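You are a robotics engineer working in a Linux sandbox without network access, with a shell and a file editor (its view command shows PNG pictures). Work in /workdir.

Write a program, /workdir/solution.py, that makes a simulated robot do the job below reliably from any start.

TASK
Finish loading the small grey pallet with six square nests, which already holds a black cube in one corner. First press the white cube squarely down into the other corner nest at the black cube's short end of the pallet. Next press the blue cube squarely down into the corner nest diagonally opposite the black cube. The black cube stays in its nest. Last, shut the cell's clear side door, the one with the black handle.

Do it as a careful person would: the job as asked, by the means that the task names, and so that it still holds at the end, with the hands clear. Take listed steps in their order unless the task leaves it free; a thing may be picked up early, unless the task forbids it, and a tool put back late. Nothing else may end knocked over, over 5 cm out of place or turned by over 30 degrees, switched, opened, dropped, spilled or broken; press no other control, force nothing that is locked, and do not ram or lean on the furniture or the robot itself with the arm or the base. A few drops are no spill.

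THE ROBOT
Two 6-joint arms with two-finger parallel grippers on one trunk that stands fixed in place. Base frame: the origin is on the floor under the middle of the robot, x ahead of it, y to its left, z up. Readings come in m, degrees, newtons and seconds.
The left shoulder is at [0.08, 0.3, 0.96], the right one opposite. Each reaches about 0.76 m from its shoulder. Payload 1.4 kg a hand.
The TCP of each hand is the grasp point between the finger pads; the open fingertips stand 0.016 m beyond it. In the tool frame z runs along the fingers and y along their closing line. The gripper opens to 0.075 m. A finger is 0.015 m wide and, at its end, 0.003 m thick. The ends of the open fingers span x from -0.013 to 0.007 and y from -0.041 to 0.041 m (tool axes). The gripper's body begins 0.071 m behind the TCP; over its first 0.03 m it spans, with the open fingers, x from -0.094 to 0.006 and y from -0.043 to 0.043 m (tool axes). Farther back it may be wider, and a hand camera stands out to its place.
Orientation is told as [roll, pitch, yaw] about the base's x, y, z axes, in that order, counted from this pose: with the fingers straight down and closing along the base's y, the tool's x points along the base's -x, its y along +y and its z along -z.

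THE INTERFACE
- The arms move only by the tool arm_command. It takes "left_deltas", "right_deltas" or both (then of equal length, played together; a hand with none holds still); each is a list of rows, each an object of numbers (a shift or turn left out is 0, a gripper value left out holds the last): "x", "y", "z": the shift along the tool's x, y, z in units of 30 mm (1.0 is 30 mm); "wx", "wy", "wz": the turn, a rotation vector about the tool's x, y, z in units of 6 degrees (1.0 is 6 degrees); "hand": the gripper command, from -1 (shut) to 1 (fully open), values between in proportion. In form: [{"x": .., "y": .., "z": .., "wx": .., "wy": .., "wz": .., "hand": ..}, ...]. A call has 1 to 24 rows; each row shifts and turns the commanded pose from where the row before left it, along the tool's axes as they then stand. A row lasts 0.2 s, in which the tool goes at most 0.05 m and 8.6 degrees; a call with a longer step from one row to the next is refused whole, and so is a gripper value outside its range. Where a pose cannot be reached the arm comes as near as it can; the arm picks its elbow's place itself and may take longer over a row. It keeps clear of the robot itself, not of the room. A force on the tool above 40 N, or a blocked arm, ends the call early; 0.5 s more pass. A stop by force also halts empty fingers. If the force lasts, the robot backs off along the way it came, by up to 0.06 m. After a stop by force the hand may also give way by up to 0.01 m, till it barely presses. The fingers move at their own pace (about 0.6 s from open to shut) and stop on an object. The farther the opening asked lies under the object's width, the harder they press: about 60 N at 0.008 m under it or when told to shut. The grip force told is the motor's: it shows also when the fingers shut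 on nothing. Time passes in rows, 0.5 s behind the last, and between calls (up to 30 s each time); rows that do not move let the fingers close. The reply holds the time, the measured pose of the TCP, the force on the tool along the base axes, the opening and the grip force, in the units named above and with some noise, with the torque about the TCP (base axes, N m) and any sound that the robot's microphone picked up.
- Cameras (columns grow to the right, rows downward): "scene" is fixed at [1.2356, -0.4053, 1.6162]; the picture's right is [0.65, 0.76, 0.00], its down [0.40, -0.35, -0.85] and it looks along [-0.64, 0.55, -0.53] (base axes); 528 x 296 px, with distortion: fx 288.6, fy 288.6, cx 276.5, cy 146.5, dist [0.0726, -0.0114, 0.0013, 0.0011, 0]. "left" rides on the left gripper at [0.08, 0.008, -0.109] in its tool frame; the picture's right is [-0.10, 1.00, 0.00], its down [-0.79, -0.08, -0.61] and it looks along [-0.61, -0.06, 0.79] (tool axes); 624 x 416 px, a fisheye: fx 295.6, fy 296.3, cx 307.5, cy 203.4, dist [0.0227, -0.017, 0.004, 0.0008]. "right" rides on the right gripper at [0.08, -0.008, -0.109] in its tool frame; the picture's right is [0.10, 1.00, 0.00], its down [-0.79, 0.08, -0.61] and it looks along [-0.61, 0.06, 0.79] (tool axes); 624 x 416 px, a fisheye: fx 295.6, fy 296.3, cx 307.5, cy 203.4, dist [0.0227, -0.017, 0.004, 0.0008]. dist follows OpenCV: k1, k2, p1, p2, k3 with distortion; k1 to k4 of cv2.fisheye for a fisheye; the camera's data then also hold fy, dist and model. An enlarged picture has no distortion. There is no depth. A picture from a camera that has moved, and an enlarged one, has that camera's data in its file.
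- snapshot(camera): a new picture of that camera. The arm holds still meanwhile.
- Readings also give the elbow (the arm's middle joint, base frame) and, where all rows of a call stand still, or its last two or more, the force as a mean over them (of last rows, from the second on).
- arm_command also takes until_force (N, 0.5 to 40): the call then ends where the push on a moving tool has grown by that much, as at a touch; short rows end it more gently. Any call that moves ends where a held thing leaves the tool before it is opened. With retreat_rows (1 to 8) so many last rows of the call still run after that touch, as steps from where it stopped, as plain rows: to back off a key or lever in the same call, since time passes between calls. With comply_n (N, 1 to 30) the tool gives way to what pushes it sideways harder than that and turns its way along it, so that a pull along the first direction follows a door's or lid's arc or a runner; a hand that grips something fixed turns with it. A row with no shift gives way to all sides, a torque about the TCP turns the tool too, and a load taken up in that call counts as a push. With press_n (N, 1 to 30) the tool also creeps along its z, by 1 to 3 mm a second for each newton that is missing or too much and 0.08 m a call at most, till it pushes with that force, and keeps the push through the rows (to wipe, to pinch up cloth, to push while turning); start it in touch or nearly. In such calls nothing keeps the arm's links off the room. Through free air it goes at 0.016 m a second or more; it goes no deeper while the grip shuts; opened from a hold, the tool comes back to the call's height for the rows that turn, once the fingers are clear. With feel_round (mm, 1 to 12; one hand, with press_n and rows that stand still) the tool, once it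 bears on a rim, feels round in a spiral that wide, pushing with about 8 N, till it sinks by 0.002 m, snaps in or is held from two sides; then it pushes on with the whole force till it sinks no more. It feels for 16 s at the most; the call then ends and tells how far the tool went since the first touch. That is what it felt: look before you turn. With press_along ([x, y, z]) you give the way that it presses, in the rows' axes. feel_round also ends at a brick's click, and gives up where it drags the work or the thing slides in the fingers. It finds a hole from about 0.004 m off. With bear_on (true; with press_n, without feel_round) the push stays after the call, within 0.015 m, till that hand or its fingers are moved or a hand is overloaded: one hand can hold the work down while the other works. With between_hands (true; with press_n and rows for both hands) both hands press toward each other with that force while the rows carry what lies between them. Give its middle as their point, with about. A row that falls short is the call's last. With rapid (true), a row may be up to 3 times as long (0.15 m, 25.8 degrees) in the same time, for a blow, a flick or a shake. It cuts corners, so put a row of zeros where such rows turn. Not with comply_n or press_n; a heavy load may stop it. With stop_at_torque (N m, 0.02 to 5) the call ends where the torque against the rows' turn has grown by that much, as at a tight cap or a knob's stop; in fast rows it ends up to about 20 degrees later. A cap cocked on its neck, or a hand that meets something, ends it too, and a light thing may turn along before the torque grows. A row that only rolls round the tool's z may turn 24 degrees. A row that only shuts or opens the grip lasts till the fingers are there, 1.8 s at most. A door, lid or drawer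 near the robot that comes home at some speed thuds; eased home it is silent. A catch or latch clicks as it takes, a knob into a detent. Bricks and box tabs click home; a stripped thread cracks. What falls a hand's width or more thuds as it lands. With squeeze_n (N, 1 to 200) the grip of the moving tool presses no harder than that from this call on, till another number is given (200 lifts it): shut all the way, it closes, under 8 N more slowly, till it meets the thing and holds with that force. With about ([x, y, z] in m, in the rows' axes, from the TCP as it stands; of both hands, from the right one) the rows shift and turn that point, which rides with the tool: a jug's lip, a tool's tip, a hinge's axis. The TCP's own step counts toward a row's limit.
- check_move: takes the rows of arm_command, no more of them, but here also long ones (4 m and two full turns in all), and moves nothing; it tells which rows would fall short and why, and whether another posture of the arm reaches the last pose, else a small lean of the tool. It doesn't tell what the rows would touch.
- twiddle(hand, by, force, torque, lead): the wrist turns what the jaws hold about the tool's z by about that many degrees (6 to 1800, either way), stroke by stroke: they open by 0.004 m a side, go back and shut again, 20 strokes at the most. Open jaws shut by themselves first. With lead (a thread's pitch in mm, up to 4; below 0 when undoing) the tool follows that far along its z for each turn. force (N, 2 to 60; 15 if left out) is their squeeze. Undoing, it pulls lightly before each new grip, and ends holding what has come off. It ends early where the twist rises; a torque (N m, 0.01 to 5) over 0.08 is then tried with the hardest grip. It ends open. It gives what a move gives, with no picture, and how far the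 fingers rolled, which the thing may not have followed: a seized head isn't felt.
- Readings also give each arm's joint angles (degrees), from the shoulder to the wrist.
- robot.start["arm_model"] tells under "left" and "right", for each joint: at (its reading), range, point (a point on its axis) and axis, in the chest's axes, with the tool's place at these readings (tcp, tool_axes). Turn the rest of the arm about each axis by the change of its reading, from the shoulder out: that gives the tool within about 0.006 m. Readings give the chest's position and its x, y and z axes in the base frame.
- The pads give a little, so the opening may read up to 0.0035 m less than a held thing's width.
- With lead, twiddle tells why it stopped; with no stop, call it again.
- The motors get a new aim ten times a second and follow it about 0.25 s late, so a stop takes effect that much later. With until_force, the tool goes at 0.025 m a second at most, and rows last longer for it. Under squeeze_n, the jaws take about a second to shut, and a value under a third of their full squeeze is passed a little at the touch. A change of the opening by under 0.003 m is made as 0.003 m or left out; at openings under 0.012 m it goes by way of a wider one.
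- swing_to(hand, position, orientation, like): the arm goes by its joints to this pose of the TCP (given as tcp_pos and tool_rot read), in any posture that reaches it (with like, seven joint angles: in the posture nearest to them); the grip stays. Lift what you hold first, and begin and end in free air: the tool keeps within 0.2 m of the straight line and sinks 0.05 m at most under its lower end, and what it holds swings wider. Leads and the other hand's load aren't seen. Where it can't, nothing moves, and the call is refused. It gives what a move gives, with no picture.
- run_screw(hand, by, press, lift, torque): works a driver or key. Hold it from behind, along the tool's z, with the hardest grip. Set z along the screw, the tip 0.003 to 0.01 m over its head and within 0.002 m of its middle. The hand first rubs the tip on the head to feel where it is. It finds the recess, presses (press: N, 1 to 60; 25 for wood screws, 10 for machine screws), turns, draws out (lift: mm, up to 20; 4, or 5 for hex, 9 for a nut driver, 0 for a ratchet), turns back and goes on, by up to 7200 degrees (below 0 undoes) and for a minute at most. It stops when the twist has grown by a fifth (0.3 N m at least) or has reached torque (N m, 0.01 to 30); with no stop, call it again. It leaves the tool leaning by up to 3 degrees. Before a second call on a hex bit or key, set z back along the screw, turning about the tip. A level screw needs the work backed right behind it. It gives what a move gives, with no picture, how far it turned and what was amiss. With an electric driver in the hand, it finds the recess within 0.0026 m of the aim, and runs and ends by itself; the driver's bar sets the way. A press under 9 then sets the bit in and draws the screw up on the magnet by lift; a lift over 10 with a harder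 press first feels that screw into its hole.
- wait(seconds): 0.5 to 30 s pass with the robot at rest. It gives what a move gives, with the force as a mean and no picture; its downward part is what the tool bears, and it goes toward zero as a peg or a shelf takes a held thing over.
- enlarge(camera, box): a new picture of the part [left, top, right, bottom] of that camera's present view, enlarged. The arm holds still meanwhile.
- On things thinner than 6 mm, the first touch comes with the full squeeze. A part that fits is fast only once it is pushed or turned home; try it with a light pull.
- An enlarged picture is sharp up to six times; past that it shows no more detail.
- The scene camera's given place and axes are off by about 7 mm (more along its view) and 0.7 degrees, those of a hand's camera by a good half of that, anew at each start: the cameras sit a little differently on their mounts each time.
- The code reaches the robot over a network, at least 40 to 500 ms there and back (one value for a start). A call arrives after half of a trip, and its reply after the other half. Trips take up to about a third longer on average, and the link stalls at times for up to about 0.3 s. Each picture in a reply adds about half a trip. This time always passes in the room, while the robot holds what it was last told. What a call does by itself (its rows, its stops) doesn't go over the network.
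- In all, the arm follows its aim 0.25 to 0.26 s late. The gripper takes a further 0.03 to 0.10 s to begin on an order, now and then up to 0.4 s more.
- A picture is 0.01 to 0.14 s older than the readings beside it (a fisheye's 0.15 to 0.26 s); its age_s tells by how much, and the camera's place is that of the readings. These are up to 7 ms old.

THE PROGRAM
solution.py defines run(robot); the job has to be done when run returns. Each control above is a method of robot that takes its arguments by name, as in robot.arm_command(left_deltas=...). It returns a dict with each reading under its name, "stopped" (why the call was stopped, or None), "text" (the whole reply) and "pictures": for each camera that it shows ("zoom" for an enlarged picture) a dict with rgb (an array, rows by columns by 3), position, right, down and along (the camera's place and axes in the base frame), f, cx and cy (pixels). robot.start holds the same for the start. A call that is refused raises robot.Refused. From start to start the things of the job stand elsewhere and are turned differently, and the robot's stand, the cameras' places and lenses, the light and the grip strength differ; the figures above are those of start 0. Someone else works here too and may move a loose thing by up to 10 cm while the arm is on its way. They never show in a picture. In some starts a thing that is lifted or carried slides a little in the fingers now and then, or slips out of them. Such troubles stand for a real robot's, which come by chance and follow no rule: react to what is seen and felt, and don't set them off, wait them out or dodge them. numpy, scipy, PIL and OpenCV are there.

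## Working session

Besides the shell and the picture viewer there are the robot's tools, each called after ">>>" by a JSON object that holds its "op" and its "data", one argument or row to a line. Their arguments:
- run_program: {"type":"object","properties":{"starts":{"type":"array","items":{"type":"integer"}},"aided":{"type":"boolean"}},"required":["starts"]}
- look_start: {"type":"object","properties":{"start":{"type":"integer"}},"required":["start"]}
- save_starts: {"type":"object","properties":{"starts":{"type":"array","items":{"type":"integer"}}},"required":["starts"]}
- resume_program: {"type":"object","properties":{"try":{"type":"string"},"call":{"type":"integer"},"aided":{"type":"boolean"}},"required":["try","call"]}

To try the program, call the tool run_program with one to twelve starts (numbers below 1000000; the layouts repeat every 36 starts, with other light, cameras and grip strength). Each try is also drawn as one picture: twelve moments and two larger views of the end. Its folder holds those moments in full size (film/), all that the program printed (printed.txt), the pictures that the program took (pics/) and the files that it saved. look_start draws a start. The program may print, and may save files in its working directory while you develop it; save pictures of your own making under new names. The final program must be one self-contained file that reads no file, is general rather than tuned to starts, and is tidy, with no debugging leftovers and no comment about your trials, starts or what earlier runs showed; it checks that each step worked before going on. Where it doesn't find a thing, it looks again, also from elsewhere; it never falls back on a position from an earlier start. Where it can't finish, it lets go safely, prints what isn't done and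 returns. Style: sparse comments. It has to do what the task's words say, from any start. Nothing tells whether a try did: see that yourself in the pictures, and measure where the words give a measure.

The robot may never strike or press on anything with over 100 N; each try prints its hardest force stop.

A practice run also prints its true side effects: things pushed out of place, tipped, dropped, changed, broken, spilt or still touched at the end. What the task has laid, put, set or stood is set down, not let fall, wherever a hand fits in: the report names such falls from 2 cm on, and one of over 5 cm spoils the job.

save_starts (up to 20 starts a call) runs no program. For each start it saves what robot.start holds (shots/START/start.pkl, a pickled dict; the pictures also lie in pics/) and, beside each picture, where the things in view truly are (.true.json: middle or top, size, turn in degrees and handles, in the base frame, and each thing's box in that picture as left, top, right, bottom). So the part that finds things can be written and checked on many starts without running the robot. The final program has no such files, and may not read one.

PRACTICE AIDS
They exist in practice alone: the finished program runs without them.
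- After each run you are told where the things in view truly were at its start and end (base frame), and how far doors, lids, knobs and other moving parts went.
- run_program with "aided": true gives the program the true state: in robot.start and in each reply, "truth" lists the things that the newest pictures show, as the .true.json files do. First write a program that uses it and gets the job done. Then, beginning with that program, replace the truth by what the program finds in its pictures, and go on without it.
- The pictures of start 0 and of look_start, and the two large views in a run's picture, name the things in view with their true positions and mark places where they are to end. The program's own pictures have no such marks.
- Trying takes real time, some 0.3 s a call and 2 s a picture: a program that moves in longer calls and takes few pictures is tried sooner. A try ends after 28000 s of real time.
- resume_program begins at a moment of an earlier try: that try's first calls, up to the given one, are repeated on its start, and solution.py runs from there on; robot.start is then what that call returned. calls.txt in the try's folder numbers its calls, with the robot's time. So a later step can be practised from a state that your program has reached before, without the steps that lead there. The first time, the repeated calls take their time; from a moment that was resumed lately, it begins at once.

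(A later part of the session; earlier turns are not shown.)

```bash
cd /workdir; cat src/a_geometry.py src/b_vision.py src/c_things.py
```

```text
"""Load the white and the blue cube into the pallet, then shut the guard door.

The things are found by fitting their edges to the pictures. Each picture of the pallet also tells
where the hand truly is, so all fine moves are made relative to what the hand's camera sees.
"""
import collections
import functools
import itertools

import cv2
import numpy as np
from scipy.ndimage import gaussian_filter1d
from scipy.spatial.transform import Rotation

EX, EY, EZ = np.eye(3)
TABLE = 0.88
CUBE, BEVEL, BORE = 0.025, 0.001, 0.0035
PALLET = np.array([0.130, 0.088, 0.012])
NEST, NEST_PITCH, NEST_FLOOR = 0.0274, 0.042, 0.005
OPEN = 0.075


def unit(v):
    v = np.asarray(v, float)
    return v / (np.linalg.norm(v, axis=-1, keepdims=True) + 1e-12)


def turn(rotvec):
    return Rotation.from_rotvec(rotvec).as_matrix()


def rot(axis, degrees):
    (x, y, z), angle = axis, np.radians(degrees)
    K = np.array([[0, -z, y], [z, 0, -x], [-y, x, 0]])
    return np.eye(3) + np.sin(angle) * K + (1 - np.cos(angle)) * K @ K


def rotvec(R):
    return Rotation.from_matrix(R).as_rotvec()


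def wrap(angle, period=360):
    return (angle + period / 2) % period - period / 2


def heading(v):
    return np.degrees(np.arctan2(v[1], v[0]))


class Pose:
    def __init__(self, p=(0, 0, 0), R=None):
        self.p = np.array(p, float)
        self.R = np.eye(3) if R is None else R

    def __matmul__(self, other):
        return Pose(self(other.p), self.R @ other.R)

    def __call__(self, points):
        return np.asarray(points) @ self.R.T + self.p

    def inverse(self):
        return Pose(-self.R.T @ self.p, self.R.T)

    def shifted(self, by):
        return Pose(self.p + by, self.R)

    def turned(self, R, about):
        return Pose(about + R @ (self.p - about), R @ self.R)

    def apart(self, other):
        """Distance in m and angle in degrees."""
        return np.linalg.norm(self.p - other.p), np.degrees(np.linalg.norm(rotvec(self.R.T @ other.R)))

    @property
    def yaw(self):
        return heading(self.R[:, 0])


def flat(p, yaw):
    return Pose(p, rot(EZ, yaw))


def hand_axes(azimuth, lean, roll=0):
    """Fingers leaning away from the vertical toward the azimuth, closing level."""
    return rot(EZ, azimuth) @ rot(EY, -lean) @ np.diag([-1.0, 1.0, -1.0]) @ rot(EZ, roll)


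class Box:
    def __init__(self, frame, low, high):
        low, high = np.array(low, float), np.array(high, float)
        self.to_local = (frame @ Pose((low + high) / 2)).inverse()
        self.half = (high - low) / 2

    def distance(self, points):
        d = np.abs(self.to_local(points)) - self.half
        return np.linalg.norm(np.maximum(d, 0), axis=-1) + np.minimum(d.max(axis=-1), 0)

    def hides(self, eye, points, grow=0.0):
        start = self.to_local(eye)
        way = self.to_local(points) - start + 1e-12
        a, b = (-self.half - grow - start) / way, (self.half + grow - start) / way
        enter, leave = np.minimum(a, b).max(axis=-1), np.maximum(a, b).min(axis=-1)
        return (enter < leave) & (enter < 1) & (leave > 0)


# ---------------------------------------------------------------- pictures and edge fitting

def camera_pose(picture):
    axes = np.array([picture['right'], picture['down'], picture['along']], float).T
    return Pose(picture['position'], Rotation.from_matrix(axes).as_matrix())


class View:
    """A picture and the pose of its camera."""

    def __init__(self, picture):
        self.data, self.pose = picture, camera_pose(picture)
        self.rgb = picture['rgb'].astype(np.float32)
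        self.grey = self.rgb.mean(axis=2)
        self.level = float(np.percentile(self.grey, 80)) + 1
        self.grey /= self.level
        self.white = np.median((self.rgb / (self.grey[..., None] + 1e-3))[self.grey > 0.6][::7], axis=0)
        grain = self.grey - cv2.GaussianBlur(self.grey, (0, 0), 1.5)
        self.faint = 0.003 + 0.6 * float(np.median(np.abs(grain)))
        self.hidden = np.zeros(self.grey.shape, np.uint8)
        self.fields = {}

    def project(self, points):
        c = self.data
        x, y, z = np.moveaxis((np.asarray(points) - self.pose.p) @ self.pose.R, -1, 0)
        k = c.get('dist')
        if c.get('model') == 'fisheye':
            r = np.hypot(x, y) + 1e-12
            t = np.arctan2(r, z)
            t2 = t * t
            s = t * (1 + t2 * (k[0] + t2 * (k[1] + t2 * (k[2] + t2 * k[3])))) / r
            a, b = x * s, y * s
        else:
            z = np.maximum(z, 1e-4)
            a, b = x / z, y / z
            if k is not None:
                r2 = np.minimum(a * a + b * b, 2.5)
                s = 1 + r2 * (k[0] + r2 * (k[1] + r2 * k[4]))
                a, b = (a * s + 2 * k[2] * a * b + k[3] * (r2 + 2 * a * a),
                        b * s + 2 * k[3] * a * b + k[2] * (r2 + 2 * b * b))
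        return np.stack([c['f'] * a + c['cx'], c.get('fy', c['f']) * b + c['cy']], axis=-1)

    def jacobian(self, points):
        uv = self.project(points)
        return np.stack([(self.project(points + 1e-5 * e) - uv) / 1e-5 for e in np.eye(3)], axis=-1)

    def scale(self, point):
        """Pixels per metre at this point."""
        return np.linalg.svd(self.jacobian(np.asarray(point)))[1].mean()

    def shows(self, uv, border=3):
        h, w = self.grey.shape
        inside = (uv[..., 0] > border) & (uv[..., 0] < w - 1 - border)
        inside &= (uv[..., 1] > border) & (uv[..., 1] < h - 1 - border)
        return inside & (nearest(self.hidden, uv) == 0)

    def field(self, blur):
        if blur not in self.fields:
            self.fields[blur] = edge_field(self.grey, self.faint, blur)
        return self.fields[blur]

    def colour(self, points):
        uv = self.project(points)
        uv = uv[self.shows(uv, 1)]
        return np.median(nearest(self.rgb, uv), axis=0) if len(uv) else None


def nearest(image, uv):
    h, w = image.shape[:2]
    return image[np.clip(uv[..., 1] + 0.5, 0, h - 1).astype(int), np.clip(uv[..., 0] + 0.5, 0, w - 1).astype(int)]


def sample(image, uv):
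    grid = np.clip(uv, -1e4, 1e4).reshape(len(uv), -1, 2).astype(np.float32)
    values = cv2.remap(image, grid, None, cv2.INTER_LINEAR, borderMode=cv2.BORDER_REPLICATE)
    return values.reshape(uv.shape[:-1] + image.shape[2:])


def edge_field(grey, faint, blur):
    """Edge directions, with sign (channels 0, 1) and without (2, 3), all but freed of contrast."""
    smooth = cv2.GaussianBlur(grey, (0, 0), max(0.8, 0.7 * blur))
    gx, gy = cv2.Sobel(smooth, cv2.CV_32F, 1, 0) / 8, cv2.Sobel(smooth, cv2.CV_32F, 0, 1) / 8
    size = np.hypot(gx, gy) + 1e-9
    c, s = gx / size, gy / size
    sharp = size - cv2.morphologyEx(size, cv2.MORPH_OPEN, np.ones((2 * int(2.5 + blur) + 1,) * 2, np.uint8))
    weight = sharp ** 2 / (sharp ** 2 + (2.2 * faint / max(1.0, 0.7 * blur)) ** 2)
    field = np.dstack([c, s, c * c - s * s, 2 * c * s]) * weight[..., None]
    return cv2.GaussianBlur(field.astype(np.float32), (0, 0), 0.7 * blur)


class Edges:
    """Points on edges, their directions and, where it is known, the way to the brighter side."""

    def __init__(self):
        self.point, self.along, self.bright = np.zeros((3, 0, 3))

    def add(self, point, along, bright=(0, 0, 0)):
        self.point = np.vstack([self.point, point])
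        self.along = np.vstack([self.along, np.broadcast_to(along, point.shape)])
        self.bright = np.vstack([self.bright, np.broadcast_to(bright, point.shape)])

    def line(self, a, b, count, bright=(0, 0, 0)):
        a, b = np.asarray(a, float), np.asarray(b, float)
        self.add(a + (np.arange(count)[:, None] + 0.5) / count * (b - a), unit(b - a), bright)

    def placed(self, pose, keep=slice(None)):
        out = Edges()
        out.add(pose(self.point[keep]), self.along[keep] @ pose.R.T, self.bright[keep] @ pose.R.T)
        return out

    def in_picture(self, view):
        """Pixels, normals (toward the brighter side) and whether that side is known."""
        J = view.jacobian(self.point)
        tangent = unit(np.einsum('nij,nj->ni', J, self.along))
        normal = tangent[:, ::-1] * [1, -1]
        side = np.einsum('ni,nij,nj->n', normal, J, self.bright)
        return view.project(self.point), normal * np.where(side < 0, -1, 1)[:, None], side != 0


def unhidden(view, points, others, border=3):
    keep = view.shows(view.project(points), border)
    for other in others:
        for box in other.screens():
            keep &= ~box.hides(view.pose.p, points, other.halo)
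    return keep


def seen_edges(view, thing, others=()):
    edges = thing.edges(thing.pose.inverse()(view.pose.p)).placed(thing.pose)
    return edges.placed(Pose(), unhidden(view, edges.point, [t for t in others if t is not thing]))


def agreement(view, uv, normal, signed, blur):
    """How well edges at uv[..., point, :] match the picture, from -1 to 1."""
    f = nearest(view.field(blur), uv)
    c, s = normal[..., 0], normal[..., 1]
    match = np.where(signed, f[..., 0] * c + f[..., 1] * s, f[..., 2] * (c * c - s * s) + f[..., 3] * 2 * c * s)
    return (match * view.shows(uv, 1)).mean(axis=-1)


def find_edges(view, uv, normal, signed, reach, length):
    """Offset along each normal of the likeliest edge, and its strength."""
    steps = np.arange(-np.ceil(reach) - 4, np.ceil(reach) + 4.1, 0.5)
    tangent = normal[:, ::-1] * [1, -1]
    grid = (uv[:, None, None] + steps[:, None, None] * normal[:, None, None]
            + np.linspace(-length, length, 7)[:, None] * tangent[:, None, None])
    slope = 2 * gaussian_filter1d(sample(view.grey, grid).mean(axis=2), 2.0, axis=1, order=1)
    slope = np.where(signed[:, None], slope, np.abs(slope))
    peak = (slope >= np.roll(slope, 1, 1)) & (slope > np.roll(slope, -1, 1)) & (np.abs(steps) <= reach)
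    peak &= slope - np.maximum(np.minimum(np.roll(slope, 7, 1), np.roll(slope, -7, 1)), 0) > view.faint
    merit = np.where(peak, np.sqrt(np.abs(slope)) * np.exp(-(steps / reach) ** 2), 0)
    rows, i = np.arange(len(uv)), np.clip(merit.argmax(axis=1), 1, len(steps) - 2)
    before, top, after = slope[rows, i - 1], slope[rows, i], slope[rows, i + 1]
    fine = 0.25 * (before - after) / np.minimum(before - 2 * top + after, -1e-9)
    return steps[i] + np.clip(fine, -0.25, 0.25), np.where(merit.max(axis=1) > 0, top, 0)


class Freedom:
    """Lets the pose of a thing or a view shift (m) and turn (degrees) by about so much in a fit."""

    def __init__(self, owner, shift, spin, about=None, axes=None):
        self.owner, self.start = owner, owner.pose
        self.sigma = np.concatenate([np.broadcast_to(shift, 3), np.radians(np.broadcast_to(spin, 3))])
        self.about = owner.pose.p if about is None else about
        self.axes = np.eye(3) if axes is None else axes
        self.x = np.zeros(6)

    def step(self, dx):
        self.x += dx
        d = self.x * self.sigma
        self.owner.pose = self.start.turned(turn(self.axes @ d[3:]), self.about).shifted(self.axes @ d[:3])

    def effect(self, points, pull):
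        centre = self.about + self.axes @ (self.x * self.sigma)[:3]
        return np.hstack([pull @ self.axes, np.cross(points - centre, pull) @ self.axes]) * self.sigma


def solve(view, things, freedoms, local, target, normal, weight, noise):
    """Moves the free poses so that the things' edge points fall on their targets."""
    index = np.concatenate([np.full(len(p), i) for i, p in enumerate(local)])
    for _ in range(4):
        points = np.vstack([t.pose(p) for t, p in zip(things, local)])
        miss = np.einsum('ni,ni->n', target - view.project(points), normal)
        pull = np.einsum('ni,nij->nj', normal, view.jacobian(points))
        A = np.hstack([f.effect(points, pull) * (-1 if f.owner is view else (index == things.index(f.owner))[:, None])
                       for f in freedoms])
        w = weight / (1 + (miss / noise) ** 2) ** 2 / (2 * noise) ** 2
        x = np.concatenate([f.x for f in freedoms])
        dx = np.linalg.solve(A.T @ (A * w[:, None]) + np.eye(len(x)), A.T @ (w * miss) - x)
        for i, f in enumerate(freedoms):
            f.step(dx[6 * i:6 * i + 6])


def fit(view, things, freedoms, reach, others=()):
    """Fits the free poses to the picture; returns for each thing the share of its edges that were found."""
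    others = list(things) + list(others)
    scale = view.scale(things[0].pose.p)
    length, close = np.clip(0.0012 * scale, 1.5, 6), np.clip(0.0003 * scale, 0.8, 2.0)
    reaches = np.geomspace(max(reach, 2 * close), 2 * close, 4)
    for reach in list(reaches) + [None]:
        edges = [seen_edges(view, t, others) for t in things]
        if sum(len(e.point) for e in edges) < 12:
            return [0.0] * len(things)
        uv, normal, signed = (np.concatenate(a) for a in zip(*(e.in_picture(view) for e in edges)))
        offset, strength = find_edges(view, uv, normal, signed, reach or 2 * close, length)
        if reach:
            local = [t.pose.inverse()(e.point) for t, e in zip(things, edges)]
            solve(view, things, freedoms, local, uv + offset[:, None] * normal, normal,
                  strength / (strength + 3 * view.faint), 0.45 * reach)
    found = np.split((strength > 0) & (np.abs(offset) < close), np.cumsum([len(e.point) for e in edges])[:-1])
    return [f.sum() / max(len(f), t.enough) for f, t in zip(found, things)]


def snap_to(view, things, freedom, span, blur, spins=(0,), scales=(1,), others=()):
    """Slides the things' outline over the picture and moves the free pose to the best match."""
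    edges = [seen_edges(view, t, list(things) + list(others)) for t in things]
    if sum(len(e.point) for e in edges) < 12:
        return 0.0
    uv, normal, signed = (np.concatenate(a) for a in zip(*(e.in_picture(view) for e in edges)))
    steps = np.arange(-(span // blur), span // blur + 1) * blur
    shifts = np.stack(np.meshgrid(steps, steps), axis=-1).reshape(-1, 1, 2)
    middle, some, best = uv.mean(axis=0), slice(None, None, 1 + len(uv) // 120), (-2, uv, normal)
    for spin, scale in itertools.product(spins, scales):
        R = rot(EZ, spin)[:2, :2]
        outline, turned = middle + scale * (uv - middle) @ R.T, normal @ R.T
        score = agreement(view, outline[some] + shifts, turned[some], signed[some], blur)
        if score.max() > best[0]:
            best = score.max(), outline + shifts[score.argmax()], turned
    local = [t.pose.inverse()(e.point) for t, e in zip(things, edges)]
    for noise in (200, 4):
        solve(view, things, [freedom], local, best[1], best[2], np.full(len(uv), noise ** 2 / 3), noise)
    return best[0]


def search_plane(view, outline, middle, radius, yaws, grain, count):
    """The best poses for a level outline within the radius round a point; the outline has its own height."""
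    steps = np.arange(-radius, radius + grain / 2, grain)
    x, y = np.meshgrid(middle[0] + steps, middle[1] + steps)
    level = np.dstack([x, y, np.full(x.shape, middle[2] + outline.point[0, 2])])
    uv, pixels = view.project(level), grain * view.scale(middle)
    smooth = cv2.GaussianBlur(view.grey, (0, 0), np.clip(0.4 * pixels, 0.3, 3))
    field = edge_field(sample(smooth, uv), view.faint * min(1.0, pixels), 1.3) * view.shows(uv)[..., None]
    half = int(np.linalg.norm(outline.point[:, :2], axis=1).max() / grain) + 1
    signed, scores = np.any(outline.bright != 0, axis=1), []
    for yaw in yaws:
        edges = outline.placed(flat((0, 0, 0), yaw))
        c, s = np.where(signed[:, None], edges.bright, np.cross(EZ, edges.along)).T[:2]
        column, row = np.round(edges.point[:, :2] / grain).astype(int).T + half
        score = np.zeros(x.shape, np.float32)
        for k, weight in enumerate([c * signed, s * signed, (c * c - s * s) * ~signed, 2 * c * s * ~signed]):
            if weight.any():
                kernel = np.zeros((2 * half + 1,) * 2, np.float32)
                np.add.at(kernel, (row, column), weight / len(weight))
                score += cv2.filter2D(field[..., k].astype(np.float32), -1, kernel, borderType=cv2.BORDER_CONSTANT)
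        scores.append(score)
    best, which, poses = np.max(scores, axis=0), np.argmax(scores, axis=0), []
    for _ in range(count):
        at = np.unravel_index(best.argmax(), best.shape)
        poses.append(flat((x[at], y[at], middle[2]), yaws[which[at]]))
        best[np.hypot(x - x[at], y - y[at]) < 0.012] = -1
    return poses


# ---------------------------------------------------------------- the things

CUBE_SKIN = np.array([p for p in itertools.product((-0.5, 0, 0.5), repeat=3) if any(p)]) * CUBE
CUBE_FOOT = np.array(list(itertools.product((-0.5, 0.5), (-0.5, 0.5), [-0.5]))) * CUBE


class Cube:
    enough, halo = 30, 0.001
    faces = [side * axis for axis in np.eye(3) for side in (1, -1)]

    def __init__(self, name, pose=None):
        self.name, self.pose = name, pose

    def boxes(self):
        return [Box(self.pose, [-CUBE / 2] * 3, [CUBE / 2] * 3)]

    screens = boxes

    def top(self):
        out = Edges()
        for n in (EX, -EX, EY, -EY):
            middle, way = (n + EZ) * CUBE / 2, np.cross(EZ, n) * 0.011
            out.line(middle - way, middle + way, 7, -n * (self.name == 'white'))
        self.add_bore(out, EZ)
        return out

    @staticmethod
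    def add_bore(edges, n):
        angle, a = np.linspace(0, 2 * np.pi, 10, endpoint=False)[:, None], np.roll(n, 1)
        radial = np.cos(angle) * a + np.sin(angle) * np.cross(n, a)
        edges.add(n * CUBE / 2 + BORE * radial, np.cross(n, radial), radial)

    def has_colour(self, view, others):
        """Whether the faces turned to the camera look like this cube's."""
        eye, spots = self.pose.inverse()(view.pose.p), []
        for n in (n for n in self.faces if unit(eye - n * CUBE / 2) @ n > 0.2):
            a = np.roll(n, 1)
            spots += [n * CUBE / 2 + i * a + j * np.cross(n, a) for i in (-0.007, 0.007) for j in (-0.007, 0.007)]
        spots = self.pose(np.array(spots))
        colour = view.colour(spots[unhidden(view, spots, [t for t in others if t is not self])])
        if colour is None:
            return False
        red, green, blue = colour / view.white
        note('    colour', self.name, np.round([red, green, blue], 2))  #dev
        if blue > 1.6 * red + 0.02 and blue > 1.15 * green:
            return self.name == 'blue'
        return {'white': green > 0.4, 'black': green < 0.52, 'blue': False}[self.name]

    def edges(self, eye):
        out, dark = Edges(), self.name != 'white'
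        facing = [unit(eye - n * CUBE / 2) @ n for n in self.faces]
        for (n, fn), (m, fm) in itertools.combinations(zip(self.faces, facing), 2):
            if n @ m != 0 or max(fn, fm) < 0.05:
                continue
            way, middle = np.cross(n, m), (n + m) * (CUBE / 2 - BEVEL)
            across = np.cross(way, unit(eye - middle))
            outward = unit(n + m) if min(fn, fm) > 0 else unit(across) * np.sign(across @ (n + m))
            if min(fn, fm) <= 0 or abs(self.pose.R[2] @ (n - m)) > 0.6:
                middle = middle + BEVEL * outward
                out.line(middle - 0.0105 * way, middle + 0.0105 * way, int(8.5 * np.linalg.norm(across)),
                         outward * (dark and min(fn, fm) <= 0))
        return self.bores(eye, out)

    def bores(self, eye, out):
        for n in self.faces:
            if unit(eye - n * CUBE / 2) @ n > 0.3:
                self.add_bore(out, n)
        return out


class Bores(Cube):
    """Only the holes in a cube's faces, which nothing behind the cube can mimic."""
    enough = 8

    def edges(self, eye):
        return self.bores(eye, Edges())


class Pallet:
    enough, halo = 80, -0.0005
    nests = [np.array([a * NEST_PITCH, b * NEST_PITCH, 0]) for a in (-1, 0, 1) for b in (-0.5, 0.5)]

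    def __init__(self, pose=None):
        self.pose = pose

    def boxes(self):
        return [Box(self.pose, PALLET * [-0.5, -0.5, 0], PALLET * [0.5, 0.5, 1])]

    screens = boxes

    @classmethod
    def rims(cls, count):
        out = Edges()
        for nest, n in itertools.product(cls.nests, (EX, -EX, EY, -EY)):
            middle, way = nest + n * NEST / 2 + PALLET * EZ, np.cross(EZ, n) * 0.011
            out.line(middle - way, middle + way, count, n)
        return out

    def edges(self, eye):
        out = self.rims(5)
        for n in (EX, -EX, EY, -EY):
            way = np.cross(EZ, n) * (PALLET / 2 - 0.006)
            foot, count = n * PALLET / 2, int(np.linalg.norm(way) / 0.0035)
            facing = unit(eye - foot) @ n
            if abs(facing - 0.06) > 0.06:
                out.line(foot + PALLET * EZ - way, foot + PALLET * EZ + way, count, -n * (facing > 0))
            if facing > 0.12:
                out.line(foot - way, foot + way, count // 2, n)
        return out

    def seat(self, corner):
        """The pose of a cube that is home in a corner nest, given by its two signs."""
        return self.pose @ Pose([corner[0] * NEST_PITCH, corner[1] * NEST_PITCH / 2, NEST_FLOOR + CUBE / 2])


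class Cell:
    """The bench and its guard, from the foot of the door post: x along the front, y into the cell."""
    enough, halo = 50, 0.002
    LEFT, FRONT, SEAM, POST = -0.0247, -0.271, 0.0278, (-0.015, 0.015, 0.030)

    def __init__(self, pose=None):
        self.pose = pose

    def screens(self):
        return [Box(self.pose, (self.POST[0], 0, 0), (*self.POST[1:], 0.9))]

    def boxes(self):
        return self.screens() + [Box(self.pose, (self.LEFT, self.FRONT, -0.8), (1, 0.8, 0)),
                                 Box(self.pose, (0.07, 0.055, 0), (1, 0.8, 0.35)),
                                 Box(self.pose, (-0.02, -0.04, 0.26), (0.05, 0.03, 0.38))]

    @classmethod
    def outline(cls):
        out = Edges()
        out.line((cls.LEFT, -0.24, 0), (cls.LEFT, -0.02, 0), 40)
        out.line((0.03, cls.SEAM, 0), (0.30, cls.SEAM, 0), 40)
        out.line((0.0, cls.FRONT, 0), (0.25, cls.FRONT, 0), 16)
        return out

    def edges(self, eye):
        out = self.outline()
        corners = np.array([(x, y, 0) for x in self.POST[:2] for y in (0, self.POST[2])])
        bearing = wrap(np.array([heading(c - eye) for c in corners]) - heading(-eye))
        for corner in corners[[bearing.argmin(), bearing.argmax()]]:
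            out.line(corner + 0.01 * EZ, corner + 0.22 * EZ, 25)
        return out


class Door:
    """The side door, from its hinge: it lies along -y and shuts toward +x."""
    enough, halo = 25, 0.002
    HINGE, WIDTH, BAR, BAR_RADIUS = (0, 0.770, 0), 0.735, np.array([-0.043, -0.692, 0.32]), 0.0065

    def __init__(self, cell, angle):
        self.cell, self.pose = cell, cell.pose @ flat(self.HINGE, -angle)

    @property
    def angle(self):
        return wrap(self.cell.pose.yaw - self.pose.yaw)

    def screens(self):
        return [Box(self.pose, (-0.007, -self.WIDTH, -0.03), (0.007, 0.02 - self.WIDTH, 0.8))]

    def boxes(self):
        return [Box(self.pose, (-0.007, -self.WIDTH, -0.03), (0.007, 0, 0.8)),
                Box(self.pose, self.BAR - [0.008, 0.008, 0.075], self.BAR + [0.04, 0.008, 0.075])]

    def edges(self, eye):
        out = Edges()
        bars = [(self.BAR - 0.052 * EZ, self.BAR + 0.052 * EZ, 18)]
        bars += [(self.BAR + [0.014, 0, z], self.BAR + [0.032, 0, z], 4) for z in (-0.065, 0.065)]
        for (a, b, count), side in itertools.product(bars, (1, -1)):
            outward = side * unit(np.cross(b - a, eye - a))
            out.line(a + self.BAR_RADIUS * outward, b + self.BAR_RADIUS * outward, count, outward)
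        return out


class Fingers:
    """The outline that the fingers show to the hand's camera."""
    enough, halo = 50, 0
    inner = np.array([(-0.0100, 0.014), (-0.0173, 0.006), (-0.0266, -0.008), (-0.0439, -0.034)])
    outer = np.array([(0.0023, 0.014), (0.0067, -0.0115), (0.0114, -0.022), (0.0217, -0.047)])
    face, tip = 0.0065, 0.0158
    # along the finger, its far edge, its thickness
    sections = np.array([(0.0165, -0.009, 0.0028), (0.006, -0.0178, 0.004), (-0.0115, -0.0295, 0.007),
                         (-0.025, -0.0385, 0.013), (-0.04, -0.049, 0.0195), (-0.054, -0.07, 0.025),
                         (-0.066, -0.095, 0.025)])

    def __init__(self, pose, width):
        self.pose, self.width = pose, width

    def screens(self):
        return []

    def edges(self, eye):
        out, half = Edges(), self.width / 2
        for side in (1, -1):
            inner = [(x, side * half, z) for x, z in self.inner]
            outer = [(self.face, side * (half + t), z) for t, z in self.outer]
            for line, bright in ((inner, -side * EY), (outer, side * EY)):
                for a, b in zip(line, line[1:]):
                    out.line(a, b, int(np.linalg.norm(np.subtract(a, b)) / 0.003), bright)
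            out.line([self.face, side * (half + 0.0007), self.tip], [self.face, side * (half + 0.0023), self.tip], 2, EZ)
        return out

    def mask(self, view):
        """Marks the fingers and the gripper's body as hidden."""
        parts = [[(x, side * (self.width / 2 + y), z) for z, back, t in pair for x in (back, 0.007) for y in (0, t)]
                 for pair in zip(self.sections, self.sections[1:]) for side in (1, -1)]
        parts += [list(itertools.product((-0.094, 0.007), (y, y + 0.02), (-0.060, -0.105)))
                  for y in np.arange(-0.05, 0.04, 0.02)]
        for part in parts:
            uv = np.clip(view.project(self.pose(np.array(part))), -9000, 9000)
            cv2.fillConvexPoly(view.hidden, cv2.convexHull(np.round(uv).astype(np.int32)), 1)
        grow = 2 * int(1.5 + 0.0004 * view.scale(self.pose.p)) + 1
        view.hidden = cv2.dilate(view.hidden, np.ones((grow, grow), np.uint8))
```

```bash
cd /workdir; cat src/d_arm.py src/e_world.py
```

```text
# ---------------------------------------------------------------- the arms

class Trouble(Exception):
    """A step did not work."""


class Arm:
    """One arm. Its true pose is the read one with an error on each joint and a shift, learnt from pictures."""
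    UPPER, FORE, WRIST, BEND = 0.264, np.hypot(0.245, 0.06), 0.074, np.degrees(np.arctan2(0.06, 0.245))
    TCP = np.array([0.0441, 0, 0.1663])
    LOW, HIGH = np.array([[-100, -80, 19, -85, -80, -112], [100, 110, 165, 85, 80, 112]])
    SAG, PLAY = np.array([[0, 0, -0.15, 0, 0, 0], [0.2, 0.85, 0.4, 0.25, 0.35, 0.25]])
    SWING = np.array([0.7, 0, 0, 0, 0.7, 0.7])
    PITCH = np.array([False, True, True, True, False, False])
    STIFFNESS = np.array([1.8, 1.8, 1.8, 0.5, 0.2, 0.2])

    def __init__(self, robot, side):
        self.robot, self.side = robot, side
        self.take_reading(robot.start)
        self.base = np.array(robot.start['chest position']) + [0.06, 0.3 if side == 'left' else -0.3, 0]
        self.rest = Pose(self.base + [0.23, 0.05 * np.sign(self.base[1]), 0.07], hand_axes(0, 25))
        self.aim, self.trim, self.load = self.read, np.zeros(6), None
        self.error, self.learnt_at, self.aim_lost, self.clicked = np.zeros(9), None, False, False
        self.doubt = np.diag([0.6, 1.5, 2, 4, 2, 2.5, 0.01, 0.01, 0.01]) ** 2
        self.eye = self.mount = self.read.inverse() @ camera_pose(robot.start['pictures'][side])

    def take_reading(self, reply):
        R = Rotation.from_euler('xyz', reply[self.side + '_tool_rot'], degrees=True).as_matrix()
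        self.read = Pose(reply[self.side + '_tcp_pos'], R @ hand_axes(0, 0))
        self.width, self.posture = reply[self.side + '_gripper_width'], reply[self.side + '_joint angles']
        self.force = np.array(reply[self.side + '_wrist_force'])  #dev

    @property
    def q(self):
        return self.angles(self.read)

    @property
    def pose(self):
        return self.true(self.q)

    def links(self, q):
        """Shoulder, elbow and the two wrist joints."""
        pitch = np.radians([90, q[1], q[1] + q[2] - self.BEND, q[1] + q[2] + q[3]])
        ways = np.stack([np.sin(pitch), np.zeros(4), np.cos(pitch)], axis=1) @ rot(EZ, q[0]).T
        return self.base + np.cumsum(ways * np.array([0.02, self.UPPER, self.FORE, self.WRIST])[:, None], axis=0)

    def tool(self, q):
        R = rot(EZ, q[0]) @ rot(EY, q[1] + q[2] + q[3]) @ rot(EX, -q[4]) @ rot(EZ, q[5])
        return Pose(self.links(q)[3] + R @ self.TCP, R)

    def angles(self, tool):
        """The inverse of tool; where the arm is too short, the elbow is straight."""
        wrist = tool.p - tool.R @ self.TCP - self.base
        out = unit(wrist * [1, 1, 0])
        side, z = np.array([-out[1], out[0], 0]), tool.R[:, 2]
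        ahead = unit(z - side * (z @ side))
        a, b = (wrist - self.WRIST * ahead) @ out - 0.02, wrist[2] - self.WRIST * ahead[2]
        cosine = (a * a + b * b - self.UPPER ** 2 - self.FORE ** 2) / (2 * self.UPPER * self.FORE)
        elbow = np.arccos(min(1.0, max(-1.0, cosine)))
        shoulder = np.arctan2(a, b) - np.arctan2(self.FORE * np.sin(elbow), self.UPPER + self.FORE * np.cos(elbow))
        elbow += np.radians(self.BEND)
        x = ahead[2] * out - (ahead @ out) * EZ
        return wrap(np.degrees([np.arctan2(out[1], out[0]), shoulder, elbow,
                                np.arctan2(ahead @ out, ahead[2]) - shoulder - elbow,
                                np.arcsin(z @ side), np.arctan2(-x @ tool.R[:, 1], x @ tool.R[:, 0])]))

    def true(self, q):
        return self.tool(q + self.error[:6]).shifted(self.error[6:])

    def joints(self, pose):
        """The readings at a true pose, or None if it is out of reach."""
        true = self.angles(pose.shifted(-self.error[6:]))
        q = true - self.error[:6]
        return q if np.all((q > self.LOW) & (q < self.HIGH)) and true[2] > self.LOW[2] else None

    def needs(self, pose):
        q = self.joints(pose)
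        if q is None:
            raise Trouble('a place is out of reach')
        return q

    def spare_reach(self, q):
        return (self.UPPER + self.FORE) * (1 - np.cos(np.radians(q[2] + self.error[2] - self.BEND) / 2))

    def raised(self, pose, rise, back=0.0):
        """The pose lifted and drawn in toward the shoulder, by more than asked where reach demands it."""
        inward = unit((self.base - pose.p) * [1, 1, 0])
        for more in np.arange(0, 0.15, 0.002):
            lifted = pose.shifted(rise * EZ + (back + more) * inward)
            if self.joints(lifted) is not None:
                return lifted
        return pose.shifted(rise * EZ)

    def levers(self, q):
        """How the TCP shifts and turns for a degree of each joint."""
        now, nudged = self.true(q), [self.true(q + 0.01 * e) for e in np.eye(6)]
        return np.array([np.concatenate([t.p - now.p, rotvec(t.R @ now.R.T)]) for t in nudged]).T / 0.01

    def forecast(self):
        """How the error acts on the pose, and how uncertain it has become since it was last seen."""
        way = 0.3 if self.learnt_at is None else np.linalg.norm(self.read.p - self.learnt_at)
        drift = np.array([0.05 + 0.6 * way] * 6 + [0.001 + 0.008 * way] * 3)
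        return np.hstack([self.levers(self.q), np.eye(6, 3)]), self.doubt + np.diag(drift ** 2)

    def spread(self):
        """The likely error of the pose in m and degrees."""
        H, doubt = self.forecast()
        sigma = np.sqrt(np.diag(H @ doubt @ H.T))
        return min(sigma[:3].max() + 0.001, 0.012), min(np.degrees(sigma[3:].max()) + 0.3, 4)

    def learn(self, true):
        H, doubt = self.forecast()
        gain = doubt @ H.T @ np.linalg.inv(H @ doubt @ H.T + 1e-9 * np.eye(6))
        for _ in range(4):
            self.error = self.error + gain @ np.concatenate([true.p - self.pose.p, rotvec(true.R @ self.pose.R.T)])
        self.doubt, self.learnt_at = doubt - gain @ H @ doubt, self.read.p

    def send(self, aims, opening=None):
        rows = []
        for aim in aims:
            step = self.aim.inverse() @ aim
            values = np.concatenate([step.p / 0.03, np.degrees(rotvec(step.R)) / 6])
            rows.append(dict(zip(('x', 'y', 'z', 'wx', 'wy', 'wz'), map(float, values))))
            self.aim = aim
        if opening is not None:
            rows[0]['hand'] = float(np.clip(2 * opening / OPEN - 1, -1, 1))
        for i in range(0, len(rows), 24):
            reply = self.robot.arm_command(**{self.side + '_deltas': rows[i:i + 24]})
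            self.take_reading(reply)
            LOG.append((self.side, self.angles(self.aim), self.q, reply, i + 24 >= len(rows)))  #dev
            self.clicked |= 'click' in reply['text']
            if reply['stopped']:
                self.aim, self.aim_lost = self.read, True
                raise Trouble('the %s arm was stopped: %s' % (self.side, reply['stopped']))

    def regain_aim(self):
        """After a stop the commanded pose is known only roughly; this sets it anew."""
        if self.aim_lost:
            self.aim = self.read
            angles = Rotation.from_matrix(self.aim.R @ hand_axes(0, 0).T).as_euler('xyz', degrees=True)
            self.take_reading(self.robot.swing_to(hand=self.side, position=self.aim.p.tolist(),
                                                  orientation=angles.tolist(), like=list(self.posture)))
            self.aim_lost = False

    def drive(self, stops, pace, opening=None):
        """Moves the aim through these joint angles, by at most pace metres a row, pausing at each."""
        aims, start = [], self.angles(self.aim)
        for q in np.maximum(stops, np.where(np.arange(6) == 2, self.BEND + 2, -180)):
            distance, angle = self.tool(start).apart(self.tool(q))
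            count = int(max(distance / pace, max(angle, *np.abs(q - start) / 2) / min(5, 300 * pace))) + 1
            aims += aims[-1:] + [self.tool(start + (q - start) * (i + 1) / count) for i in range(count)]
            start = q
        self.send(aims + aims[-1:] * 2, opening)

    def go(self, poses, pace=0.02, opening=None):
        """Goes through the poses, aiming past each by what the joints' friction swallows."""
        stops, last = [], self.q
        for q in map(self.needs, poses):
            stops.append(q + self.SAG + np.clip(q - last, -self.PLAY, self.PLAY))
            last = q
        self.drive(stops, pace, opening)

    def land(self, pose, gain=0.5):
        """Comes down on the pose from the same side each time, so that the joints' play repeats."""
        q, top = self.needs(pose), self.needs(self.raised(pose, 0.011))
        lead = self.PLAY * np.where(self.PITCH, np.sign(q - top), 1)
        above, beside = top + self.SAG + self.trim + lead, top + self.SAG + self.trim - lead
        up = [np.where(self.PITCH, beside, self.angles(self.aim))] * bool(self.pose.p[2] < pose.p[2] + 0.008)
        self.drive(up + [beside - self.SWING, np.where(self.PITCH, beside, above), above + q - top], 0.008)
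        self.trim = np.clip(self.trim + gain * (q - self.q), -0.9, 0.9)

    def sink(self, depth):
        """Goes on down from a landing without reversing a joint."""
        step = self.needs(self.pose.shifted(-depth * EZ)) - self.q
        self.drive([self.angles(self.aim) + step * self.PITCH], 0.003)

    def bear(self, force):
        """Loads the joints where they stand, so that the fingers push on what they touch with this force."""
        lead = np.degrees(force @ self.levers(self.q)[:3]) / self.STIFFNESS
        self.drive([self.q + self.SAG + lead + np.clip(lead, -0.6 * self.PLAY, 0.6 * self.PLAY)], 0.006)

    def grip(self, opening):
        self.send([self.aim], opening)

    def open_to(self, opening):
        if abs(self.width - opening) > 0.003:
            self.grip(opening)

    def holds(self):
        return 0.019 < self.width < 0.037

    def check_load(self):
        if not self.holds():
            raise Trouble('the %s cube is not in the fingers' % self.load.cube.name)

    def view_of(self, picture):
        view = View(picture)
        view.pose = self.pose @ self.eye
        Fingers(self.pose, self.width).mask(view)
        return view

    def picture(self):
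        picture = self.robot.snapshot(camera=self.side)['pictures'][self.side]
        self.read = camera_pose(picture) @ self.mount.inverse()
        return picture

    def close_up(self, view, point, radius):
        return self.view_of(enlarge(self.robot, self.side, view, point, radius))

    def calibrate(self, picture):
        """Finds where the camera truly sits on the hand, from the fingers' outline."""
        view, fingers = View(picture), Fingers(Pose(), self.width)
        view.pose = self.mount
        freedom = Freedom(view, 0.004, 0.35)
        snap_to(view, [fingers], freedom, 36, 2, (-2, 0, 2), np.arange(0.88, 1.13, 0.04))
        share = fit(view, [fingers], [freedom], 7)[0]
        note('calibrate', self.side, share, mm(view.pose.p - self.mount.p))  #dev
        if share > 0.7:
            self.eye = view.pose
        return share > 0.7


def enlarge(robot, camera, view, point, radius):
    size = np.array(view.grey.shape[::-1])
    half = np.clip(radius * view.scale(point), size[1] / 10, size[1] / 2 - 1)
    middle = np.clip(view.project(point), half, size - 1 - half)
    box = [int(a) for a in (*(middle - half), *(middle + half))]
    return robot.enlarge(camera=camera, box=box)['pictures']['zoom']


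# ---------------------------------------------------------------- keeping track of the things

LEVEL, UPRIGHT = np.array([1.0, 1.0, 0.0]), EZ


class World:
    """Where the things are. The pallet is the landmark by which the hands find their own place."""

    def __init__(self, robot):
        self.robot = robot
        self.pallet, self.cell, self.door = Pallet(), Cell(), None
        self.cubes = {name: Cube(name) for name in ('white', 'blue', 'black')}
        self.corners, self.seated, self.homes = {}, set(), []

    def known(self):
        things = [self.pallet, self.cell, self.door, *self.cubes.values()]
        return [t for t in things if t is not None and t.pose is not None]

    def boxes(self, without=()):
        return [box for thing in self.known() if thing not in without for box in thing.boxes()]

    def seat(self, cube):
        return self.pallet.seat(self.corners[cube.name])

    def pallet_set(self):
        return [self.pallet] + [self.cubes[name] for name in sorted(self.seated)]

    def put_pallet(self, pose):
        if self.pallet.pose is not None:
            pose = flat(pose.p, self.pallet.pose.yaw + wrap(pose.yaw - self.pallet.pose.yaw, 180))
        for name in self.seated:
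            self.cubes[name].pose = pose @ self.pallet.pose.inverse() @ self.cubes[name].pose
        self.pallet.pose = pose

    def note_home(self):
        """Keeps the places where the pallet may have been put by someone else."""
        self.homes = [home for home in self.homes if home.apart(self.pallet.pose)[0] < 0.05] + [self.pallet.pose]

    def search_pallet(self, view, middle, radius, height_doubt=0.0):
        """The pallet's pose, up to half a turn, or None."""
        trial, found = Pallet(), []
        grain = np.clip(1 / view.scale(middle), 0.0015, 0.0025)
        for pose in search_plane(view, Pallet.rims(6), middle, radius, np.arange(0, 180, 4.0), grain, 8):
            trial.pose = pose
            freedom = Freedom(trial, (0.005, 0.005, height_doubt), 3 * UPRIGHT)
            found.append((fit(view, [trial], [freedom], 0.004 * view.scale(pose.p))[0], trial.pose))
        share, pose = max(found, key=lambda f: f[0])
        note('search pallet', np.round([f[0] for f in found], 2), mm(pose.p), pose.yaw)  #dev
        return flat((*pose.p[:2], TABLE), pose.yaw) if share > 0.6 else None

    def spot_pallet(self):
        """Looks for the pallet with the scene camera; tells whether it was found."""
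        view = View(self.robot.snapshot(camera='scene')['pictures']['scene'])
        middle, tried = np.array([0.62, -0.05, TABLE]), []
        for guess in search_plane(view, Pallet.rims(6), middle, 0.42, np.arange(0, 180, 4.0), 0.0025, 20):
            if len(tried) < 5 and all(np.linalg.norm(guess.p - p) > 0.06 for p in tried):
                tried.append(guess.p)
                pose = self.search_pallet(View(enlarge(self.robot, 'scene', view, guess.p, 0.13)), guess.p, 0.15, 0.004)
                if pose is not None:
                    self.put_pallet(pose)
                    self.note_home()
                    return True
        return False

    def follow_pallet(self, view):
        """Finds the pallet anew, first near where it should be."""
        trial, scale = Pallet(self.pallet.pose), view.scale(self.pallet.pose.p)
        others = [thing for thing in self.known() if thing is not self.pallet]
        freedom = Freedom(trial, (0.005, 0.005, 0.001), 5 * UPRIGHT)
        snap_to(view, [trial], freedom, 0.008 * scale, max(1, round(0.0012 * scale)), others=others)
        share = fit(view, [trial], [freedom], 0.004 * scale, others)[0]
        note('follow pallet %.2f' % share, mm(trial.pose.p - self.pallet.pose.p), trial.pose.yaw - self.pallet.pose.yaw)  #dev
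        if share > 0.7:
            pose = flat((*trial.pose.p[:2], TABLE), trial.pose.yaw)
        else:
            pose = self.search_pallet(view, self.pallet.pose.p, 0.22, 0.002)
        if pose is not None:
            self.put_pallet(pose)
        return pose is not None

    def lock(self, arm, view):
        """Learns from the pallet in this view where the hand truly is. None if the pallet isn't in view."""
        things, others = self.pallet_set(), self.known()
        if len(seen_edges(view, self.pallet, others).point) < Pallet.enough:
            return None
        start, (shift, spin), scale = view.pose, arm.spread(), view.scale(self.pallet.pose.p)
        freedom = Freedom(view, shift, spin, arm.pose.p)
        steps = np.arange(-2, 3) if spin > 2 else np.arange(-1, 2)
        span = 3 * shift * scale + 2.5 * np.radians(spin) * view.data['f']
        snap_to(view, things, freedom, span, max(1, round(0.0012 * scale)), 0.75 * spin * steps,
                1 + 4 * shift * steps, others)
        share = fit(view, things, [freedom], max(3.0, 0.003 * scale), others)[0]
        true = view.pose @ arm.eye.inverse()
        distance, angle = true.apart(arm.pose)
        note('  lock %.2f' % share, 'd', mm(true.p - arm.pose.p), deg(true.R @ arm.pose.R.T), 'spread', mm(shift), round(spin, 1))  #dev
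        if share < 0.55 or distance > 0.004 + 3 * shift or angle > 1 + 3 * spin:
            view.pose = start
            return False
        arm.learn(true)
        return True

    def look(self, arm):
        """A view from the hand, and whether it is tied to the pallet. Follows the pallet if that was moved."""
        view = arm.view_of(arm.picture())
        if self.pallet.pose is None:
            pose = self.search_pallet(view, arm.pose.p * LEVEL + TABLE * EZ, 0.35, 0.01)
            if pose is None:
                return view, None
            self.put_pallet(pose)
            self.note_home()
        if arm.load:
            arm.load.follow(arm)
        locked = self.lock(arm, view)
        if locked is False and (arm.learnt_at is not None or not self.corners) and self.follow_pallet(view):
            self.note_home()
            locked = self.lock(arm, view)
        if arm.load:
            arm.load.follow(arm)
        return view, locked

    def find_black(self, view):
        """Finds the black cube's corner, and from it the corners of the other two."""
        found = []
        for corner in itertools.product((1, -1), repeat=2):
            cube = Cube('black', self.pallet.seat(corner))
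            share = fit(view, [cube], [Freedom(cube, 0.001 * LEVEL, 2 * UPRIGHT)], 2, [self.pallet])[0]
            found.append((share * cube.has_colour(view, [self.pallet]), corner, cube))
        share, (end, side), cube = max(found, key=lambda f: f[0])
        note('black', np.round([f[0] for f in found], 2))  #dev
        if share > 0.45:
            self.cubes['black'].pose = cube.pose
            self.corners = {'black': (end, side), 'white': (end, -side), 'blue': (-end, -side)}
            self.seated.add('black')

    def find_cell(self, view):
        found, trial, yaws = [], Cell(), np.arange(-60, 61, 2.0) + wrap(self.pallet.pose.yaw + 45, 90) - 45
        for pose in search_plane(view, Cell.outline(), self.pallet.pose.p, 0.42, yaws, 0.003, 5):
            trial.pose = pose
            freedom = Freedom(trial, 0.004 * LEVEL, 1.5 * UPRIGHT)
            found.append((fit(view, [trial], [freedom], 5, self.pallet_set())[0], trial.pose))
        share, pose = max(found, key=lambda f: f[0])
        note('cell', np.round([f[0] for f in found], 2), mm(pose.p), pose.yaw)  #dev
        if share > 0.62:
            self.cell.pose = pose

    def find_door(self, view):
        """Finds the door by its handle."""
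        scores = []
        for angle in np.arange(-2, 45, 0.2):
            edges = seen_edges(view, Door(self.cell, angle))
            if len(edges.point) >= Door.enough:
                scores.append((agreement(view, *edges.in_picture(view), 2), angle))
        if not scores:
            return False
        door = Door(self.cell, max(scores)[1])
        share = fit(view, [door], [Freedom(door, 0.003, 2 * UPRIGHT)], 5)[0]
        handle = view.colour(door.pose(door.BAR + np.linspace(-0.05, 0.05, 9)[:, None] * EZ))
        note('door', np.round(max(scores), 2), share, door.angle, handle, view.level)  #dev
        if share < 0.55 or handle is None or handle.mean() > 0.55 * view.level:
            return False
        self.door = door
        return True

    def fit_cube(self, view, cube, shift, spin, span=0.0, least=0.5):
        """Refines a cube's pose; keeps the old one if the cube isn't there."""
        start, scale, others = cube.pose, view.scale(cube.pose.p), self.known()
        freedom = Freedom(cube, shift, spin)
        if span:
            snap_to(view, [cube], freedom, span * scale, max(1, round(0.0006 * scale)),
                    scales=1 + np.arange(-1, 2) * 4 * span, others=others)
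        share = fit(view, [cube], [freedom], max(3.0, 0.002 * scale), others)[0]
        note('  fit', cube.name, '%.2f' % share, mm(cube.pose.p - start.p), deg(cube.pose.R @ start.R.T))  #dev
        if share < least:
            cube.pose = start
            return 0.0
        return share

    def search_cube(self, view, cube, middle, radius):
        """Finds a cube anywhere on the bench or the pallet."""
        start, found = cube.pose, []
        middle = np.array([*middle[:2], TABLE + CUBE / 2])
        for pose in search_plane(view, cube.top(), middle, radius, np.arange(0, 90, 10.0), 0.0012, 8):
            cube.pose = pose
            on_pallet = self.pallet.boxes()[0].distance(pose.p) < 0.035
            tilt = 8 if on_pallet else 0.5
            share = self.fit_cube(view, cube, (0.006, 0.006, 0.006 if on_pallet else 0.002), (tilt, tilt, 8))
            apart = all(np.linalg.norm(cube.pose.p - other.pose.p) > 0.015 for other in self.pallet_set()[1:]
                        if other is not cube)
            found.append((share and share * apart * cube.has_colour(view, self.known()), cube.pose))
        share, pose = max(found, key=lambda f: f[0])
        cube.pose = pose if share > 0.55 else start
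        return share > 0.55

    def take_stock(self, view):
        """Finds what is still missing in a view that is tied to the pallet; tells whether the cell is known."""
        if not self.corners:
            self.find_black(view)
        self.find_cell(view)
        for cube in self.cubes.values() if self.corners else ():
            if cube.name in self.seated and self.fit_cube(view, cube, 0.0006 * LEVEL, 2 * UPRIGHT):
                continue
            if self.search_cube(view, cube, self.pallet.pose.p, 0.3):
                self.settle(cube)
            elif cube.name in self.seated:
                self.seated.remove(cube.name)
                cube.pose = None
        return bool(self.corners) and self.cell.pose is not None

    def on_pallet(self, cube):
        return self.pallet.boxes()[0].distance(cube.pose.p) < CUBE * 0.7

    def settle(self, cube):
        """Notes whether a cube just seen is home, and stands it level if it is on the bench."""
        self.seated.discard(cube.name)
        if not self.on_pallet(cube):
            cube.pose = flat((*cube.pose.p[:2], TABLE + CUBE / 2), cube.pose.yaw)
            return
        miss = self.seat(cube).inverse() @ cube.pose
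        note('  seat', cube.name, mm(miss.p), deg(miss.R))  #dev
        if np.abs(miss.p).max() < 0.0028 and miss.R[2, 2] > np.cos(np.radians(6)):
            cube.pose = self.seat(cube) @ flat(np.clip(miss.p, -0.0012, 0.0012) * LEVEL, miss.yaw)
            self.seated.add(cube.name)

    def measure(self, arm, cube, closely=True):
        """Updates a standing cube from the hand's view; away from the pallet, the cube tells the hand's height."""
        view, locked = self.look(arm)
        shift = arm.spread()[0]
        height, tilt = (0.003, 5) if self.on_pallet(cube) else (0.001 if locked else shift, 0.5)
        doubt = (0.004, 0.004, height), (tilt, tilt, 5)
        if not self.fit_cube(view, cube, *doubt, span=0.005 + 2 * shift):
            self.seated.discard(cube.name)
            if not self.search_cube(view, cube, cube.pose.p, 0.14):
                cube.pose = None
                raise Trouble('the %s cube is not where it was' % cube.name)
        if closely:
            self.fit_cube(arm.close_up(view, cube.pose.p, 0.03), cube, *doubt)
        seen = cube.pose
        self.settle(cube)
        if not locked:
            arm.learn(arm.pose.shifted(cube.pose.p - seen.p))

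    def measure_load(self, arm, closely=False):
        """Sees how the held cube sits in the fingers; tells whether the view is tied to the pallet."""
        arm.check_load()
        view, locked = self.look(arm)
        cube = arm.load.cube
        bores = Bores(cube.name, cube.pose)
        share = fit(view, [bores], [Freedom(bores, 0.0006, 0)], 3)[0]
        note('  bores %.2f' % share, mm(bores.pose.p - cube.pose.p))  #dev
        if closely or share < 0.7 or bores.pose.apart(cube.pose)[0] > 0.0005:
            self.fit_load(arm, arm.close_up(view, cube.pose.p, 0.04))
        return locked

    def fit_load(self, arm, view):
        """Finds the held cube anew. It is taken to have tipped only where that fits much better."""
        cube, found = arm.load.cube, []
        held = cube.pose
        for tip in (0, -9, 9, -18, 18, -28, 28):
            cube.pose = Pose(held.p, rot(arm.pose.R[:, 1], tip) @ held.R)
            tilt = 3 if tip else 0.7
            share = self.fit_cube(view, cube, 0.003, (tilt, tilt, 2), span=0.009, least=0.55)
            found.append((share and share - 0.1 * bool(tip) - 0.004 * abs(tip), cube.pose))
            if found[0][0] > 0.8:
                break
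        share, cube.pose = max(found, key=lambda f: f[0])
        if not share:
            raise Trouble('the %s cube is not seen in the fingers' % cube.name)
        arm.load.grip = cube.pose.inverse() @ arm.pose


class Load:
    """A cube in a hand: grip is the hand's pose as seen from the cube, whose x axis points away from the hand."""

    def __init__(self, cube, arm):
        hand = cube.pose.inverse() @ arm.pose
        across = unit(hand.R[:, 1] * LEVEL)
        self.cube, self.origin = cube, cube.pose @ flat(across * (across @ hand.p), heading(across) - 90)
        self.grip = self.origin.inverse() @ arm.pose
        self.follow(arm)

    def follow(self, arm):
        self.cube.pose = arm.pose @ self.grip.inverse()
```

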